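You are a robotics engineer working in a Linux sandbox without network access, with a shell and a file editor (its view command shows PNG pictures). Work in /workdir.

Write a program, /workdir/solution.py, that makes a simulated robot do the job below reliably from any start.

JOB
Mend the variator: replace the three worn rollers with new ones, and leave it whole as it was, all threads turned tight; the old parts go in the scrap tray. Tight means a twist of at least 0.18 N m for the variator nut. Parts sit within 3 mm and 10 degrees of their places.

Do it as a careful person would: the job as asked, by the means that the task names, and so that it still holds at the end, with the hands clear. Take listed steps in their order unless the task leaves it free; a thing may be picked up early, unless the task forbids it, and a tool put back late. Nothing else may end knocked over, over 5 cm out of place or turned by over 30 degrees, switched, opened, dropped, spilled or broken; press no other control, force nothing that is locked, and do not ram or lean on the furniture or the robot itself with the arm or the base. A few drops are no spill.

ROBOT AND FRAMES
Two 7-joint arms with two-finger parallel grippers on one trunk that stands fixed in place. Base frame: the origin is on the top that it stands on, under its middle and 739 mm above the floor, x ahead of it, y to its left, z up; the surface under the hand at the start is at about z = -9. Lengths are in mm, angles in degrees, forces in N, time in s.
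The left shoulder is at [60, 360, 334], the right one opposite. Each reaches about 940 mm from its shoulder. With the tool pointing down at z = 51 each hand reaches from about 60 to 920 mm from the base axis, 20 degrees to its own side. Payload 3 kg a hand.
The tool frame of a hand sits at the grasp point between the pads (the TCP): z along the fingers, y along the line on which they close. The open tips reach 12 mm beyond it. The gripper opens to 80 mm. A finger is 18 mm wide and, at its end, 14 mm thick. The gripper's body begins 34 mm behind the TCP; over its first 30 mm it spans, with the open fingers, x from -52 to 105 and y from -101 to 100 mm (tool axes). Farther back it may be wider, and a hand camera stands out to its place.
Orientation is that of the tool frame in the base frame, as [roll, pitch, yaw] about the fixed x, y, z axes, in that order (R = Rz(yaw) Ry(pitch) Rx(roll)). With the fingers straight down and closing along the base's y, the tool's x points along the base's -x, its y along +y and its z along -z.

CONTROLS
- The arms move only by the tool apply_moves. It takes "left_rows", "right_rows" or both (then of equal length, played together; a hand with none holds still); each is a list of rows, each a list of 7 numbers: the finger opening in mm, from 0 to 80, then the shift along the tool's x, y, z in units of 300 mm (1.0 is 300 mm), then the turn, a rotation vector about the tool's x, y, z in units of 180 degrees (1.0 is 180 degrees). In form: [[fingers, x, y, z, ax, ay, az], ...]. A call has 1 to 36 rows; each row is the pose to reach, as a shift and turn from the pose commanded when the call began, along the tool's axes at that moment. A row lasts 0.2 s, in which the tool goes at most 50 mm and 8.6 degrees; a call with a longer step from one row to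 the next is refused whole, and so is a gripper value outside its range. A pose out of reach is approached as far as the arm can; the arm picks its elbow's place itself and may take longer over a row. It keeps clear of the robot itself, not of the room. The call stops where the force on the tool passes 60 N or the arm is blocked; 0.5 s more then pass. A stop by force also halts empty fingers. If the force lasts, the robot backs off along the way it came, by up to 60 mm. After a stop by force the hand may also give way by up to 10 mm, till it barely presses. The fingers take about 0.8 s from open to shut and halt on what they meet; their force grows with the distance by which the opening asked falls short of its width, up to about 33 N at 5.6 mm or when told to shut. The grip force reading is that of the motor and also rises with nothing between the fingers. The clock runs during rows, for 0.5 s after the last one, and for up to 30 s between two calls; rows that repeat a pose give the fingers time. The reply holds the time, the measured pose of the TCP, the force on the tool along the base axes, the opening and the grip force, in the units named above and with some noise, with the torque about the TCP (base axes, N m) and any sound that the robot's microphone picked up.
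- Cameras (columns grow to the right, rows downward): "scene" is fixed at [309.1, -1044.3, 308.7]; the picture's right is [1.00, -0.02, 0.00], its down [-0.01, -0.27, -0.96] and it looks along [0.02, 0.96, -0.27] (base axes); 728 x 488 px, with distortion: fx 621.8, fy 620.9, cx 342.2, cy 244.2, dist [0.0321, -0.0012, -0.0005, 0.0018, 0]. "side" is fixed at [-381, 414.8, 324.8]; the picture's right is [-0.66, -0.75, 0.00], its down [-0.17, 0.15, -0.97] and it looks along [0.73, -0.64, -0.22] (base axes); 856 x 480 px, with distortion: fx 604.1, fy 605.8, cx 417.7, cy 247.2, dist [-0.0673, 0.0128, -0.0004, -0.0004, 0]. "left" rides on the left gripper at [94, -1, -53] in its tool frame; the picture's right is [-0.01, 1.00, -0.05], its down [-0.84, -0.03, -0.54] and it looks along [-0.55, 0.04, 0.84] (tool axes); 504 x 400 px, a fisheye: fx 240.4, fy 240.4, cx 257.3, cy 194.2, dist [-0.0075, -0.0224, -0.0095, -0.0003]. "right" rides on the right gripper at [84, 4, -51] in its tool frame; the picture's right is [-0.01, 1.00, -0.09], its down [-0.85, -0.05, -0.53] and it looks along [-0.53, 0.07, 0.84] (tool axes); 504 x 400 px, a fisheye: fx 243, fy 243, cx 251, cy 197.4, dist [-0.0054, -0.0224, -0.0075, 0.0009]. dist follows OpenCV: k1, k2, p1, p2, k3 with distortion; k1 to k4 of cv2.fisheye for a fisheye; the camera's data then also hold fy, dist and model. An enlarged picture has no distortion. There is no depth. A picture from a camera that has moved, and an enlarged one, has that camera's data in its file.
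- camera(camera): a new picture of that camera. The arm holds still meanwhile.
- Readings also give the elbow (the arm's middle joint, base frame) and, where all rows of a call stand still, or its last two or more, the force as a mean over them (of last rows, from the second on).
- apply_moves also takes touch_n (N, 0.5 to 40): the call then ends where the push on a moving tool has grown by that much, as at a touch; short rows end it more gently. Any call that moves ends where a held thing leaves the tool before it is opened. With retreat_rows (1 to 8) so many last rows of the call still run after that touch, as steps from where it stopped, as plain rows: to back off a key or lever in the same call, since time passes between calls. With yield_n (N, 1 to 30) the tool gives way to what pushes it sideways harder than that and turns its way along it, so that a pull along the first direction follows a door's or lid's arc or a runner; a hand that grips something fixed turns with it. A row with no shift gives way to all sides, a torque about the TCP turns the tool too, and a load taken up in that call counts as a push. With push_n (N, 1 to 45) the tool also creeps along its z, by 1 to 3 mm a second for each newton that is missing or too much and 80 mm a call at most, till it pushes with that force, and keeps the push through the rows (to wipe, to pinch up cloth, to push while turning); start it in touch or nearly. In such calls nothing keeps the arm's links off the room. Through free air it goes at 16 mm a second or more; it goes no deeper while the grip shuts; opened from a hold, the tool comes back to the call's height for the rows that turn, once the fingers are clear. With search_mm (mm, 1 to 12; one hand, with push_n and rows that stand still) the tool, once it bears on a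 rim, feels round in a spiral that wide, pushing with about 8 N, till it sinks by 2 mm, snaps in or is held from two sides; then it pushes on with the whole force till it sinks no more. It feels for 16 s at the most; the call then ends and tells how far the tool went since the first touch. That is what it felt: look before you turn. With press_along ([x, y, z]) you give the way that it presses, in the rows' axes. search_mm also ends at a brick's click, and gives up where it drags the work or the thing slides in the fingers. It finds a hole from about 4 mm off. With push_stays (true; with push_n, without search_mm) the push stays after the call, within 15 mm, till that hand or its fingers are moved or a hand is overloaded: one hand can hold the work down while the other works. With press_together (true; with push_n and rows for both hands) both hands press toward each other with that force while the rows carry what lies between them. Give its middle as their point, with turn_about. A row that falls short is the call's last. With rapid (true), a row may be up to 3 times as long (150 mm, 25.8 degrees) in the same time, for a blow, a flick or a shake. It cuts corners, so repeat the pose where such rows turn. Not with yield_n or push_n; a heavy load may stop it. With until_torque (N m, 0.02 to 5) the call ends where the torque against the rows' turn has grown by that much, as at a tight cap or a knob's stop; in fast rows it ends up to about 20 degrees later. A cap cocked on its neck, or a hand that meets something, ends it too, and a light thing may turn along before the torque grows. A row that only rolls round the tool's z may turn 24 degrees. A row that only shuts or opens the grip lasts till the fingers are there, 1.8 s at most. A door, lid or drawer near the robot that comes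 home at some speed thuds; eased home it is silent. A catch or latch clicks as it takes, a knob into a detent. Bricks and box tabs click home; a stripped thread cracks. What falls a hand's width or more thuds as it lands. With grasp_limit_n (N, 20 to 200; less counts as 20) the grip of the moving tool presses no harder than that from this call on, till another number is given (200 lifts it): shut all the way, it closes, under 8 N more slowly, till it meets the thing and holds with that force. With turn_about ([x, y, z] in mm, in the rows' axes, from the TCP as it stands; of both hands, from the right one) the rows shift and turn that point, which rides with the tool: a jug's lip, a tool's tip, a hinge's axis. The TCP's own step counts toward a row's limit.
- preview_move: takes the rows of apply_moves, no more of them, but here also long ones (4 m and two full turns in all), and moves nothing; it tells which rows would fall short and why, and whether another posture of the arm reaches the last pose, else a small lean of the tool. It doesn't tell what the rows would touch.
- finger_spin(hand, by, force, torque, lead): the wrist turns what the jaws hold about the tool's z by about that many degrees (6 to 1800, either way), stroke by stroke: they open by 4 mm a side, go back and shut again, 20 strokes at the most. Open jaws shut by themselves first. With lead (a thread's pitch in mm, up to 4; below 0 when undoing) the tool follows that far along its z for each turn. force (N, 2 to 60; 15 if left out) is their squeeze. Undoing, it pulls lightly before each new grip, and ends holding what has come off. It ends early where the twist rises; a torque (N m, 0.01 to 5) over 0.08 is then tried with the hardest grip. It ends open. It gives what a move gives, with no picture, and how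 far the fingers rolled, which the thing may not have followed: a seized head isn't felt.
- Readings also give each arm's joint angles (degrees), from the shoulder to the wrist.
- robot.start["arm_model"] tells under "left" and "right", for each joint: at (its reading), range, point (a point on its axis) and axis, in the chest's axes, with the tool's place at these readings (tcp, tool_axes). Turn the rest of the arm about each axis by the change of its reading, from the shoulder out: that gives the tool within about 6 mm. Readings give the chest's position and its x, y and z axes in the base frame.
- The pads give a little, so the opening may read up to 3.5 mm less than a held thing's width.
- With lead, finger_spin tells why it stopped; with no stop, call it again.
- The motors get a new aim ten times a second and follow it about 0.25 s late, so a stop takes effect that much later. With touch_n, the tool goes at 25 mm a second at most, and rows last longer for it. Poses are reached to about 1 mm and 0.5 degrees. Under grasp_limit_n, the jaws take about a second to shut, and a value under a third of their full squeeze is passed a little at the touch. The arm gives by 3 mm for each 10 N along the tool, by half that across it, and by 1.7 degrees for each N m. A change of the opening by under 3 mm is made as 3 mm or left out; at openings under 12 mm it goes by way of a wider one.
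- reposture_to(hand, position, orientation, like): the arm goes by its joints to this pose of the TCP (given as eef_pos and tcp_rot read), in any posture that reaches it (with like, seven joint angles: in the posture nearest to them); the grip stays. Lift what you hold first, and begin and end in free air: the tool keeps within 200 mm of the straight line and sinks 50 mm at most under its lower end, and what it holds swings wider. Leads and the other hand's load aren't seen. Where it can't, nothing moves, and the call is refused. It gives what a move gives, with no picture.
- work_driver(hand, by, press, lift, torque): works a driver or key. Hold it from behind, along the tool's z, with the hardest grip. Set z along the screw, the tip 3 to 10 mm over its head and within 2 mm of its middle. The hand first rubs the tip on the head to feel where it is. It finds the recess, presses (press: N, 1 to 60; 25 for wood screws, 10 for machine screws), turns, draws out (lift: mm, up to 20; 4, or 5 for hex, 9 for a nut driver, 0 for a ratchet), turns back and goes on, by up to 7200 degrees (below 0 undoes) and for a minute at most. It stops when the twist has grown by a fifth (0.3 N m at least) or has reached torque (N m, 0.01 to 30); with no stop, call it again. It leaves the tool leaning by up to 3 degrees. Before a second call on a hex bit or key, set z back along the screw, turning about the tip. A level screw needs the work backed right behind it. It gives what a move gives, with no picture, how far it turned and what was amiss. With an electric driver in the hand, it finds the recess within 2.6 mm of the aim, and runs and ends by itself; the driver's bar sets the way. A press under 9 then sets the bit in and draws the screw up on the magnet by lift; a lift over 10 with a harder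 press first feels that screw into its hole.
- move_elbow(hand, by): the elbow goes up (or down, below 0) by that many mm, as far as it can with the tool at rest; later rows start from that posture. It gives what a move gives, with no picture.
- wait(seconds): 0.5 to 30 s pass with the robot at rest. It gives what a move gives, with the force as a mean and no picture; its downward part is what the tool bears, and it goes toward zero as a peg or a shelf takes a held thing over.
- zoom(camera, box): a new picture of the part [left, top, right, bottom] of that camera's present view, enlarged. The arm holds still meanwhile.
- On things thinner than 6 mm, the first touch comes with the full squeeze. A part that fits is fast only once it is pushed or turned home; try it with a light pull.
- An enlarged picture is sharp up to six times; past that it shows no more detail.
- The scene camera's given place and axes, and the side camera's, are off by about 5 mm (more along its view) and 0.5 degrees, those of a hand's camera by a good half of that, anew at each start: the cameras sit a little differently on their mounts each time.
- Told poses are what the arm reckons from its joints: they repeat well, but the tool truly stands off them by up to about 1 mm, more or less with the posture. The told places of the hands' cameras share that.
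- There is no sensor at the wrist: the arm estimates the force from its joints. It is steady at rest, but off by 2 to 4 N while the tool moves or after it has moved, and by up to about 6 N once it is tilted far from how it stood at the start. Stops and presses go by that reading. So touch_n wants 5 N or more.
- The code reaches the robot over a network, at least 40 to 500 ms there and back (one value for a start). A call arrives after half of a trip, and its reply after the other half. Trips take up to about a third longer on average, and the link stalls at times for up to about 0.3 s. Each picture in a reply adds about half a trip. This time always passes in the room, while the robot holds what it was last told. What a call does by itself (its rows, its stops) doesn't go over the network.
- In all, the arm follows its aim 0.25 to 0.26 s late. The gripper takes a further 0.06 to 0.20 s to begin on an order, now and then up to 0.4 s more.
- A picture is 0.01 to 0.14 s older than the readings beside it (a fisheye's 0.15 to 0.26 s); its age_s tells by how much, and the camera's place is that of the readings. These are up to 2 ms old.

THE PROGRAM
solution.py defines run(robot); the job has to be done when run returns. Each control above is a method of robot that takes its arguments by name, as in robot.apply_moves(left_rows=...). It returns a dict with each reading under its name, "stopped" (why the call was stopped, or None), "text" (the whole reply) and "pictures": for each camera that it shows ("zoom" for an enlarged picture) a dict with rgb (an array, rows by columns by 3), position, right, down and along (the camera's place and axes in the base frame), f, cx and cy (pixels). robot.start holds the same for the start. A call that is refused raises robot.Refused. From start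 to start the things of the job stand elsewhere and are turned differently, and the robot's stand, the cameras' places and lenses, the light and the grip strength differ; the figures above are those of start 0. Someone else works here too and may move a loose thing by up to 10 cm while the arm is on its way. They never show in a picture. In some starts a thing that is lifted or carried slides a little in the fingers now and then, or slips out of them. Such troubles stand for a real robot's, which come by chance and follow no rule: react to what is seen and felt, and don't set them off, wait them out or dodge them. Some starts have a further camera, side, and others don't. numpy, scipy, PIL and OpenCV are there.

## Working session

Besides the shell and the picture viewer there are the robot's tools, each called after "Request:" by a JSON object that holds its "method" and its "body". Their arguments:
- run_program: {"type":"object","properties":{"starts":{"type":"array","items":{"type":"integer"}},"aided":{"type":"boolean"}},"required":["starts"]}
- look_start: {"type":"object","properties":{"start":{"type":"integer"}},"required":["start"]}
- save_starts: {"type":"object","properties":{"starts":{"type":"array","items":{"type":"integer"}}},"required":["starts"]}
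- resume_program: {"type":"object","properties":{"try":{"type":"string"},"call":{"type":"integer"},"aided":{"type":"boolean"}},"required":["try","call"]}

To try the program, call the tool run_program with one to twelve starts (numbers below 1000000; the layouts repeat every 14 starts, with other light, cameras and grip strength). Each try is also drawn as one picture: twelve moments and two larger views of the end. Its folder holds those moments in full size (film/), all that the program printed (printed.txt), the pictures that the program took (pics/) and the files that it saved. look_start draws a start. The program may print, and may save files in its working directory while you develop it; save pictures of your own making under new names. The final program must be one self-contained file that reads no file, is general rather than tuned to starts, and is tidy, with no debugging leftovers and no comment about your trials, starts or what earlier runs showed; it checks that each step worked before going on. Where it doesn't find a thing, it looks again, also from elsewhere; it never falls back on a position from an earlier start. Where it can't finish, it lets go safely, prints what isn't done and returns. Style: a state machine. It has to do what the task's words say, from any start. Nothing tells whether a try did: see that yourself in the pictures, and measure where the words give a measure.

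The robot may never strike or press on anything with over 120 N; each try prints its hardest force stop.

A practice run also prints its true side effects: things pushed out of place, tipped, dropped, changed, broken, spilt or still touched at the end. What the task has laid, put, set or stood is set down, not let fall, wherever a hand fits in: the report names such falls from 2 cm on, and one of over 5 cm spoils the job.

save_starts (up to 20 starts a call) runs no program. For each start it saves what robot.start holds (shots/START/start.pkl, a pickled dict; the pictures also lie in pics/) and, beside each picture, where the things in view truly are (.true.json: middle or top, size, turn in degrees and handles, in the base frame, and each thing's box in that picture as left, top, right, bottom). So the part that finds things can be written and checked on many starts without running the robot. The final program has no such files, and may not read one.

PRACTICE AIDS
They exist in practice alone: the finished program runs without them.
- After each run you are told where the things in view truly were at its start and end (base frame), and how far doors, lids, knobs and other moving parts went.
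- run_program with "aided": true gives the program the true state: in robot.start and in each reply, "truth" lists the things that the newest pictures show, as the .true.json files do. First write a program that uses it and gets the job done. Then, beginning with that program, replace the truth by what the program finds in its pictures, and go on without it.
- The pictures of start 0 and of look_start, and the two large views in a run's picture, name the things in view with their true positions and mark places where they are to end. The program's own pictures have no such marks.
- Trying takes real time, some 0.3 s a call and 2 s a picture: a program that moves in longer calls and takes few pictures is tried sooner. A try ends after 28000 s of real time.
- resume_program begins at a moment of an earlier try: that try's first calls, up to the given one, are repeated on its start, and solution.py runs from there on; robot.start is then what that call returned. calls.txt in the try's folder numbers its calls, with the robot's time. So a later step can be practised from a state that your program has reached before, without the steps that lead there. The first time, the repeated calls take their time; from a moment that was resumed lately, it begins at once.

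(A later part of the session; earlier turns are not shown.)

View /tmp/m.jpg

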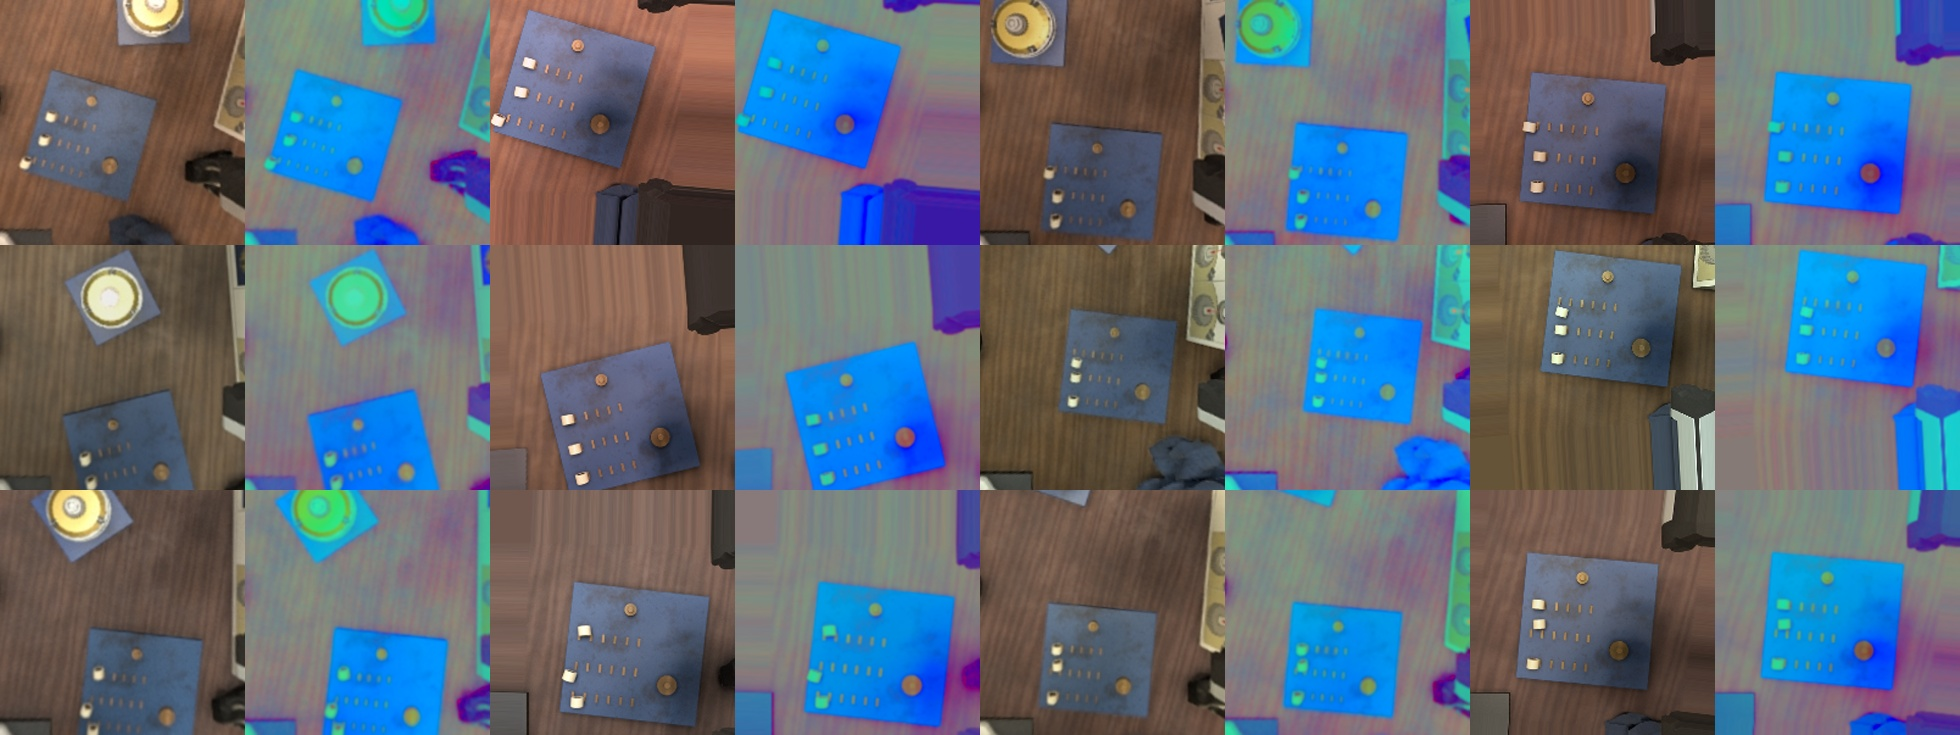

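```bash
cd /workdir && cat dev/build.sh && cat dev/p1_vision.py
```

```text
#!/bin/bash
# build.sh [debug [job file]]
cd /workdir
cat dev/p1_vision.py dev/p2_arm.py ${2:-dev/p3_job.py} > solution.py
[ "$1" = debug ] && cat dev/debug.py >> solution.py
python3 -c "import ast;ast.parse(open('solution.py').read())" && wc -l solution.py
"""Mends a variator.

The left hand takes off the nut, washer, gear and ramp plate and lays them on the roller
board, swaps the worn rollers for new ones, stacks the parts again and tightens the nut.
Things are found with the hand cameras: roughly by colour, then by fitting their edges.
Lengths are in mm and angles in degrees.
"""
import itertools
import math
from collections import Counter
from dataclasses import dataclass

import cv2
import numpy as np
from scipy.optimize import least_squares
from scipy.spatial.transform import Rotation


# ------------------------------------------------------------------------------ geometry

UP = np.array([0.0, 0.0, 1.0])


def about(axis, angle):
    return Rotation.from_euler(axis, angle, degrees=True).as_matrix()


def from_vector(vector):
    return Rotation.from_rotvec(vector, degrees=True).as_matrix()


def to_vector(matrix):
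    return Rotation.from_matrix(matrix).as_rotvec(degrees=True)


def heading(vector):
    return math.degrees(math.atan2(vector[1], vector[0]))


def nearest_turn(angle, wanted, period=360.0):
    """The angle plus as many periods as bring it nearest to the wanted one."""
    return angle + period * round((wanted - angle) / period)


def apart(a, b):
    """Level distance between two points."""
    return math.hypot(a[0] - b[0], a[1] - b[1])


class Pose:
    """A frame: its origin p, and its axes as the columns of R."""

    def __init__(self, p=(0, 0, 0), R=None):
        self.p = np.array(p, float)
        self.R = np.eye(3) if R is None else R

    def __matmul__(self, other):
        return Pose(self.p + self.R @ other.p, self.R @ other.R)

    def inverse(self):
        return Pose(-self.R.T @ self.p, self.R.T)

    def place(self, points):
        return np.asarray(points, float) @ self.R.T + self.p

    def shifted(self, shift):
        return Pose(self.p + shift, self.R)

    def raised(self, height):
        return self.shifted(UP * height)

    def at_height(self, z):
        return self.raised(z - self.p[2])

    def turned(self, axis, angle):
        return Pose(self.p, self.R @ about(axis, angle))

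    def levelled(self):
        return Pose(self.p, about("z", self.yaw))

    @property
    def yaw(self):
        return heading((self.R[0, 0] + self.R[1, 1], self.R[1, 0] - self.R[0, 1]))

    @property
    def tilt(self):
        return math.degrees(math.acos(np.clip(self.R[2, 2], -1, 1)))


# ------------------------------------------------------------------ the variator's design

def circle(radius, z, count):
    """Points on a level circle, and the tangents there."""
    a = np.arange(count) * 2 * math.pi / count
    return (np.c_[radius * np.cos(a), radius * np.sin(a), np.full(count, z)],
            np.c_[-np.sin(a), np.cos(a), np.zeros(count)])


def lines(start, end, count, angles, mirrored=False):
    """Points and tangents of a line that repeats at these angles about z."""
    start, span = np.array(start, float), np.subtract(end, start)
    points = start + span * ((np.arange(count)[:, None] + 0.5) / count)
    tangents = np.tile(span / np.linalg.norm(span), (count, 1))
    copies = [about("z", angle) @ np.diag([1, side, 1])
              for angle in angles for side in ((1, -1) if mirrored else (1,))]
    return np.vstack([points @ c.T for c in copies]), np.vstack([tangents @ c.T for c in copies])


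def drum(radius, bottom, top):
    """Points that outline a cylinder on the z axis."""
    return np.vstack([circle(radius, bottom, 16)[0], circle(radius, top, 16)[0]])


class Shape:
    """A thing's edges, and the cylinders (radius, bottom, top) on its axis that hide them.

    A tube is a cylinder whose outline counts as an edge too. All of them are given in the
    frame lie, if there is one.
    """

    def __init__(self, scale, curves, solids=(), tube=None, lie=None):
        self.points = scale * np.vstack([curve[0] for curve in curves])
        self.tangents = np.vstack([curve[1] for curve in curves])
        self.solids = scale * np.array(solids, float).reshape(-1, 3)
        self.tube = None if tube is None else scale * np.array(tube)
        self.lie = lie or Pose()
        self.middle = self.lie.place(self.points.mean(0))
        self.extent = np.linalg.norm(self.points - self.points.mean(0), axis=1).max()

    def seen_from(self, eye):
        """The edge points, and their tangents, that an eye at this place can see."""
        eye = self.lie.inverse().place(eye)
        rays = eye - self.points
        rise = np.where(np.abs(rays[:, 2]) < 1e-6, 1e-6, rays[:, 2])
        closest = -(self.points * rays)[:, :2].sum(1) / ((rays[:, :2] ** 2).sum(1) + 1e-9)
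        seen = np.ones(len(rays), bool)
        for radius, bottom, top in self.solids:
            ends = (np.array([[bottom], [top]]) - self.points[:, 2]) / rise
            enter, leave = np.maximum(ends.min(0), 0), ends.max(0)
            inner = self.points + np.minimum(np.maximum(closest, enter), leave)[:, None] * rays
            seen &= (leave <= enter) | (np.hypot(inner[:, 0], inner[:, 1]) > radius)
        curves = [(self.points[seen], self.tangents[seen])]
        if self.tube is not None and apart(eye, (0, 0)) > 3 * self.tube[0]:
            radius, bottom, top = self.tube
            side = math.degrees(math.acos(radius / apart(eye, (0, 0))))
            curves.append(lines((radius, 0, bottom), (radius, 0, top), 12,
                                (heading(eye) - side, heading(eye) + side)))
        points, tangents = map(np.vstack, zip(*curves))
        return self.lie.place(points), tangents @ self.lie.R.T


@dataclass(eq=False)
class Part:
    """A loose part. Its frame sits in the middle of its underside."""
    name: str
    shape: Shape
    period: float   # the turn after which it looks the same
    grip: float     # the hand's yaw against the part's, in an upright grip
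    seat: float     # height of its underside over the variator's foot
    height: float
    radius: float
    width: float    # across the faces that are gripped
    tips: float     # height of the finger tips over its underside in that grip

    def turns(self, pose):
        """The pose, turned in small steps to all the ways that the part can look."""
        count = math.ceil(self.period * self.radius / 70)
        return [pose.turned("z", self.period * (k - count // 2) / count) for k in range(count)]

    def outline(self, pose, margin=0.0):
        return pose.place(drum(self.radius + margin, 0, self.height))

    def grasp(self, pose, yaw):
        """The tool's pose in an upright grip, at about this yaw."""
        return pointing(pose.p + UP * (self.tips + FINGER_TIP),
                        nearest_turn(pose.yaw + self.grip, yaw, self.period))


FINGER_TIP = 12.2
STACK = ("plate", "gear", "washer", "nut")
SEATS = (0, 60, 120, 180, 240, 300)
POSTS = (30, 150, 270)


class Design:
    """The variator's dimensions at a given scale. Its frame sits on the table, under the shaft."""

    def __init__(self, scale):
        self.scale = scale
        self.shaft_top, self.pitch, self.roller_length = 92.3 * scale, 1.8 * scale, 14.6 * scale
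        self.foot = scale * np.array([145, 145, 11.0])
        self.board = scale * np.array([213, 222, 8.4])
        self.bulk = scale * np.vstack([drum(59, 34, 48), drum(52, 50, 60), drum(6, 70, 92)])

        def plate(z):
            top = z + 7.45
            return [circle(51.15, z + 2.45, 72), circle(42.1, z + 5.75, 60),
                    lines((41, 6.85, top), (51.3, 6.85, top), 6, POSTS, True),
                    lines((41, 2.5, top), (51.3, 2.5, top), 4, POSTS, True),
                    lines((41, 2.5, top), (41, 6.85, top), 3, POSTS, True)]

        def part(name, shape, period, grip, *sizes):
            return Part(name, shape, period, grip, *(scale * size for size in sizes))

        teeth = range(0, 360, 15)
        hub = [circle(13.6, 16.0, 30), circle(6.9, 16.1, 20)]
        gear = [lines((19.3, 0.75, 8.6), (16.4, 1.6, 8.6), 2, teeth, True),
                lines((19.3, -0.5, 8.6), (19.3, 0.5, 8.6), 1, teeth), circle(6.9, 8.5, 36)]
        washer = [circle(13.6, 4.8, 56), circle(6.9, 4.8, 32)]
        nut = [lines((9.34, -5, 9.65), (9.34, 5, 9.65), 9, SEATS), circle(6.2, 9.65, 32)]
        self.parts = {p.name: p for p in (
            part("plate", Shape(scale, plate(0) + hub, [(13.1, 6, 15.7)]),
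                 120, 30, 51.0, 16.2, 51.5, 27.3, 7.5),
            part("gear", Shape(scale, gear), 15, 7.5, 67.2, 8.6, 19.3, 38.6, 1.2),
            part("washer", Shape(scale, washer), 1, 0, 75.8, 4.9, 13.7, 27.2, 0.7),
            part("nut", Shape(scale, nut), 60, 30, 80.7, 9.65, 10.8, 18.7, 2.2))}

        ends = [circle(radius, side * z, count) for side in (-1, 1)
                for radius, z, count in ((9.4, 7.0, 40), (6.2, 7.3, 16))]
        lying, standing = (Shape(scale, ends, [(9.35, -6.95, 6.95)], (9.7, -6, 6), lie) for lie in
                           (Pose(UP * 9.7 * scale, about("x", -90)), Pose(UP * 7.3 * scale)))
        self.roller = part("roller", lying, 180, 90, 34.4, 19.4, 12.2, 19.4, 4.5)
        self.standing_roller = part("roller", standing, 1, 0, 34.4, 14.6, 9.7, 19.4, 4.5)

        body = [lines((72.4, -68, 10.5), (72.4, 68, 10.5), 32, (0, 90, 180, 270)),
                circle(58.8, 34.0, 72), circle(55.8, 47.7, 72), circle(53.05, 47.7, 72),
                circle(4.84, 92.3, 24)]
        solids = [(58, 31, 33.5), (5.8, 50, 90)]
        inside = [circle(9.37, 53.5, 20), lines((50, -7, 47.2), (50, 7, 47.2), 3, SEATS),
                  lines((26, 8.65, 42.8), (48, 8.65, 42.8), 5, SEATS, True),
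                  lines((26, 10.75, 42.8), (48, 10.75, 42.8), 5, SEATS, True),
                  lines((45, 2, 57.5), (52.15, 2, 57.5), 4, POSTS, True),
                  lines((45, 2, 49), (45, 2, 57.5), 3, POSTS, True),
                  lines((52.15, 2, 49), (52.15, 2, 57.5), 3, POSTS, True)]
        self.variator = [Shape(scale, body + inside, solids + [(55.3, 31, 41), (9.1, 40, 53)])]
        solids += [(55.3, 31, 47.2), (50.5, 51, 53), (41.5, 51, 56.3)]
        for name in STACK:
            p = self.parts[name]
            solids.append((p.width / 2 / scale, p.seat / scale, (p.seat + p.height) / scale))
            self.variator.append(Shape(scale, body + plate(51.0), solids))

    def seat(self, angle):
        """The pose of a roller in the seat at this angle. A lying roller's y is its axis."""
        return Pose(R=about("z", angle)) @ Pose((31.8 * self.scale, 0, self.roller.seat))


# ------------------------------------------------------------------------------ pictures

def project(lens, points):
    """Pixels of points that are given in a camera's frame."""
    flat, depth = points[..., :2], points[..., 2:]
    if lens.get("model") == "fisheye":
        radius = np.linalg.norm(flat, axis=-1, keepdims=True) + 1e-9
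        angle = np.minimum(np.arctan2(radius, depth), 1.3)
        bend = 1 + sum(k * angle ** (2 * i + 2) for i, k in enumerate(lens["dist"]))
        flat = flat / radius * angle * bend
    else:
        flat = flat / np.maximum(depth, 1.0)
    return flat * (lens["f"], lens.get("fy", lens["f"])) + (lens["cx"], lens["cy"])


def camera_pose(picture):
    axes = np.column_stack([picture["right"], picture["down"], picture["along"]])
    return Pose(picture["position"], Rotation.from_matrix(axes).as_matrix())


def sample(image, pixels, method=cv2.INTER_LINEAR, border=cv2.BORDER_REPLICATE):
    pixels = pixels.astype(np.float32)
    return cv2.remap(image, pixels[..., 0], pixels[..., 1], method, borderMode=border)


def edge_field(tone):
    """For each pixel the doubled direction across its edge, as a complex number up to 1 long."""
    slope = (cv2.Sobel(tone, -1, 1, 0) + 1j * cv2.Sobel(tone, -1, 0, 1)) / 8
    doubled = (slope ** 2).sum(2)
    return doubled / (np.abs(doubled) + 0.009 ** 2)


class View:
    """A hand camera's picture, with the poses of camera and tool and the pixels that count."""

    def __init__(self, picture, camera, tool, opening):
        self.picture, self.camera, self.tool = picture, camera, tool
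        self.rgb = np.asarray(picture["rgb"], np.float32)
        self.tone = cv2.GaussianBlur(np.sqrt(self.rgb / 255), (0, 0), 0.9)
        self.open = np.zeros(self.rgb.shape[:2], np.uint8)
        self.open[3:-3, 3:-3] = 1
        half = opening / 2
        for side in (1, -1):
            for outline in (((-0.5, -8), (15, -8), (-0.5, 12.5), (15, 12.5)),
                            ((4, -6), (17, -6), (10, -36), (29, -36))):
                self.hide(tool.place([(x, side * (half + y), z)
                                      for y, z in outline for x in (-10, 10)]))
        self.hide(tool.place(list(itertools.product((-25, 25), range(-100, 101, 25), (-33, -60)))))

    def hide(self, points):
        hull = cv2.convexHull(np.clip(self.pixels(points), -9000, 9000).astype(np.int32))
        cv2.fillConvexPoly(self.open, hull, 0)

    def pixels(self, points):
        return project(self.picture, self.camera.inverse().place(points))

    def shows(self, pixels):
        return sample(self.open, pixels, cv2.INTER_NEAREST, cv2.BORDER_CONSTANT) > 0

    def colour(self, points):
        """The median colour at these points, or None if they are hidden."""
        pixels = self.pixels(points)[None]
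        colours = sample(self.rgb, pixels)[self.shows(pixels)]
        return np.median(colours, axis=0) if len(colours) else None

    def edges(self, shape, pose):
        """A shape's visible edge points, their tangents, their pixels and the normals there."""
        points, tangents = shape.seen_from(pose.inverse().place(self.camera.p))
        pixels = self.pixels(pose.place(points))
        along = self.pixels(pose.place(points + 0.1 * tangents)) - pixels
        normals = along[:, ::-1] * (-1, 1) / (np.linalg.norm(along, axis=1, keepdims=True) + 1e-9)
        shown = self.shows(pixels[None])[0]
        return points[shown], tangents[shown], pixels[shown], normals[shown]


class Chart:
    """A square patch of a view, redrawn to scale on the x-y plane of a frame."""

    def __init__(self, view, frame, half, cell):
        self.frame, self.cell, self.middle = frame, cell, math.ceil(half / cell)
        self.points = self.point(*np.indices((2 * self.middle + 1,) * 2))
        pixels = view.pixels(self.points)
        self.rgb, self.open = sample(view.rgb, pixels), view.shows(pixels)
        self.tone = cv2.GaussianBlur(sample(view.tone, pixels), (0, 0), 0.6)

    def point(self, row, column):
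        cells = np.stack([column - self.middle, row - self.middle, 0 * row], -1)
        return self.frame.place(cells * self.cell)


# ------------------------------------------------------------------------ finding things

def ramp(values, low, high):
    return np.clip((values - low) / (high - low), 0, 1).astype(np.float32)


def tint(rgb, channel, other):
    return np.log((rgb[..., channel] + 4) / (rgb[..., other] + 4))


def blueness(rgb):
    return ramp(tint(rgb, 2, 0), -0.05, 0.2)


def redness(rgb):
    return ramp(tint(rgb, 0, 1), 0.6, 0.95)


def peaks(scores, count, spacing):
    """The rows and columns of the highest scores that lie this many cells apart."""
    scores = scores.astype(np.float32)
    for _ in range(count):
        row, column = np.unravel_index(scores.argmax(), scores.shape)
        yield row, column
        cv2.circle(scores, (int(column), int(row)), int(spacing), -9, -1)


def find_slabs(view, middle, half, colour, size, hole=0.0, count=1):
    """Rectangles of a colour, with a round thing on them if a hole is given: (score, pose)."""
    chart = Chart(view, Pose(middle), half, 2.5)
    coloured = colour(chart.rgb) * chart.open
    shown = chart.open.astype(np.float32)
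    reach = int(math.hypot(*size) / 2 / chart.cell) + 10
    y, x = (np.indices((2 * reach + 1,) * 2) - reach) * chart.cell

    def share(region, least):
        kernel = region.astype(np.float32) / region.sum()
        sums = [cv2.filter2D(a, -1, kernel, borderType=cv2.BORDER_CONSTANT)
                for a in (coloured, shown)]
        return sums[0] / np.maximum(sums[1], least)

    core = share(np.hypot(x, y) < 0.7 * hole, 0.3) if hole else 0
    yaws = range(0, 90 if size[0] == size[1] else 180, 3)
    scores = []
    for yaw in yaws:
        c, s = math.cos(math.radians(yaw)), math.sin(math.radians(yaw))
        beyond = np.maximum(abs(c * x + s * y) - size[0] / 2, abs(c * y - s * x) - size[1] / 2)
        scores.append(share((beyond < 0) & (np.hypot(x, y) >= hole), 0.7)
                      - share((beyond > 0) & (beyond < 16), 0.3) - core)
    best, turn = np.max(scores, 0), np.argmax(scores, 0)
    return [(best[cell], Pose(chart.point(*cell), about("z", yaws[turn[cell]])))
            for cell in peaks(best, count, 30)]


def search(view, shape, guesses, radius, cell, count=1):
    """Slides each guessed pose over the level within a radius; gives the best-matching poses."""
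    middle = guesses[0].place(shape.middle)
    chart = Chart(view, Pose(middle), radius + 1.6 * shape.extent + 10, cell)
    field = (edge_field(chart.tone) * chart.open).astype(np.complex64)
    span = int(radius / cell)
    eye = view.camera.p

    def on_chart(points):
        landed = eye + (points - eye) * ((middle[2] - eye[2]) / (points[:, 2:] - eye[2]))
        return (landed - middle)[:, :2] / cell + chart.middle

    scores = []
    for guess in guesses:
        points, tangents = shape.seen_from(guess.inverse().place(eye))
        spots = on_chart(guess.place(points))
        along = (on_chart(guess.place(points + 0.1 * tangents)) - spots) @ (1, 1j)
        wanted = (-np.exp(-2j * np.angle(along))).astype(np.complex64)
        total = np.zeros((2 * span + 1,) * 2, np.float32)
        for (x, y), direction in zip(np.rint(spots).astype(int), wanted):
            if span <= min(x, y) and max(x, y) < len(field) - span:
                total += (field[y - span:y + span + 1, x - span:x + span + 1] * direction).real
        scores.append(total / len(points))
    best, which = np.max(scores, 0), np.argmax(scores, 0)
    return [guesses[which[row, column]].shifted(cell * np.array([column - span, row - span, 0]))
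            for row, column in peaks(best, count, 2 / cell)]


def edge_offsets(view, pixels, normals, reach):
    """How far along each normal the nearest clear edge lies, in pixels, and how clear it is."""
    steps = np.arange(-math.ceil(reach) - 1, math.ceil(reach) + 1.1, 0.5)
    line = pixels[:, None] + steps[:, None] * normals[:, None]
    sideways = (normals[:, ::-1] * (-1, 1))[:, None]
    profile = sum(sample(view.tone, line + k * sideways, cv2.INTER_CUBIC) for k in (-1.5, 0, 1.5))
    slope = np.linalg.norm(profile[:, 2:] - profile[:, :-2], axis=2) / 3
    before, here, after, steps = slope[:, :-2], slope[:, 1:-1], slope[:, 2:], steps[2:-2]
    merit = here * (here > before) * (here >= after) * np.exp(-(steps / reach) ** 2)
    best = np.arange(len(pixels)), merit.argmax(1)
    curve = np.minimum(before[best] - 2 * here[best] + after[best], -1e-9)
    offsets = steps[best[1]] + np.clip(0.25 * (before[best] - after[best]) / curve, -0.3, 0.3)
    return offsets, ramp(merit[best], 0.004, 0.02)


def refine(view, shape, pose, spread, axes=None):
    """Fits a shape's edges to a view: (the share of them that is seen, the pose).

    spread tells how far the pose may be off along and about each of the given axes.
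    """
    axes = np.eye(3) if axes is None else axes
    pivot = pose.place(shape.middle)
    stiffness = np.diag(1 / np.array(spread, float) ** 2)
    per_mm = view.picture["f"] / max(view.camera.inverse().place(pivot)[2], 1.0)

    def moved(change):
        turn = from_vector(axes @ change[3:])
        return Pose(pivot + axes @ change[:3] + turn @ (pose.p - pivot), turn @ pose.R)

    change = np.zeros(6)
    for reach in (2.0, 1.4, 1.0, 0.7, 0.5, 0.4):
        points, _, pixels, normals = view.edges(shape, moved(change))
        if len(points) < 20:
            return 0.0, pose
        reach = max(reach * per_mm, 1.5)
        offsets, clear = edge_offsets(view, pixels, normals, reach)

        def misses(trial):
            return ((view.pixels(moved(trial).place(points)) - pixels) * normals).sum(1) - offsets

        for _ in range(3):
            miss = misses(change)
            slopes = np.column_stack([(misses(change + d) - miss) * 100 for d in np.eye(6) / 100])
            weighted = slopes.T * clear / (1 + (3 * miss / reach) ** 2) / (0.3 * per_mm) ** 2
            change = change - np.linalg.solve(weighted @ slopes + stiffness,
                                              weighted @ miss + stiffness @ change)
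    points, _, pixels, normals = view.edges(shape, moved(change))
    if len(points) < 20:
        return 0.0, pose
    columns, rows = np.rint(pixels).astype(int).T
    agreement = edge_field(view.tone)[rows, columns] * np.conj(normals @ (1, 1j)) ** 2
    return float(agreement.real.mean()), moved(change)


def match(view, shape, guesses, radius, spread, axes=None, cell=0.4):
    """The best fit of a shape near any of the guessed poses: (score, pose)."""
    fits = [refine(view, shape, pose, spread, axes)
            for pose in search(view, shape, guesses, radius, cell, count=3)]
    return max(fits, key=lambda fit: fit[0])


def calibrate(mount, sightings):
    """The camera's true mount and the variator's scale and pose, from views all round it.

    Each sighting is a view, and the pose in it of the design at scale 1.
    """
    tip = Pose(UP * Design(1.0).shaft_top)
    first = sightings[0][1] @ tip

    def unpack(v):
        return (mount @ Pose(v[:3], from_vector(v[3:6])), 1 + v[6],
                Pose(first.p + v[7:10], from_vector(v[10:]) @ first.R))

    def misses(v):
        true_mount, scale, top = unpack(v)
        rows = [v[:3] / (1.5, 1.5, 8.0), v[3:6] / 0.3]
        for view, pose in sightings:
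            seen = view.camera.inverse() @ pose @ tip
            seen = view.tool @ true_mount @ Pose(scale * seen.p, seen.R)
            rows += [(seen.p - top.p) / 0.3, to_vector(seen.R @ top.R.T) / 0.15]
        return np.concatenate(rows)

    true_mount, scale, top = unpack(least_squares(misses, np.zeros(13), loss="soft_l1").x)
    return true_mount, scale, top.levelled().raised(-scale * tip.p[2])
```

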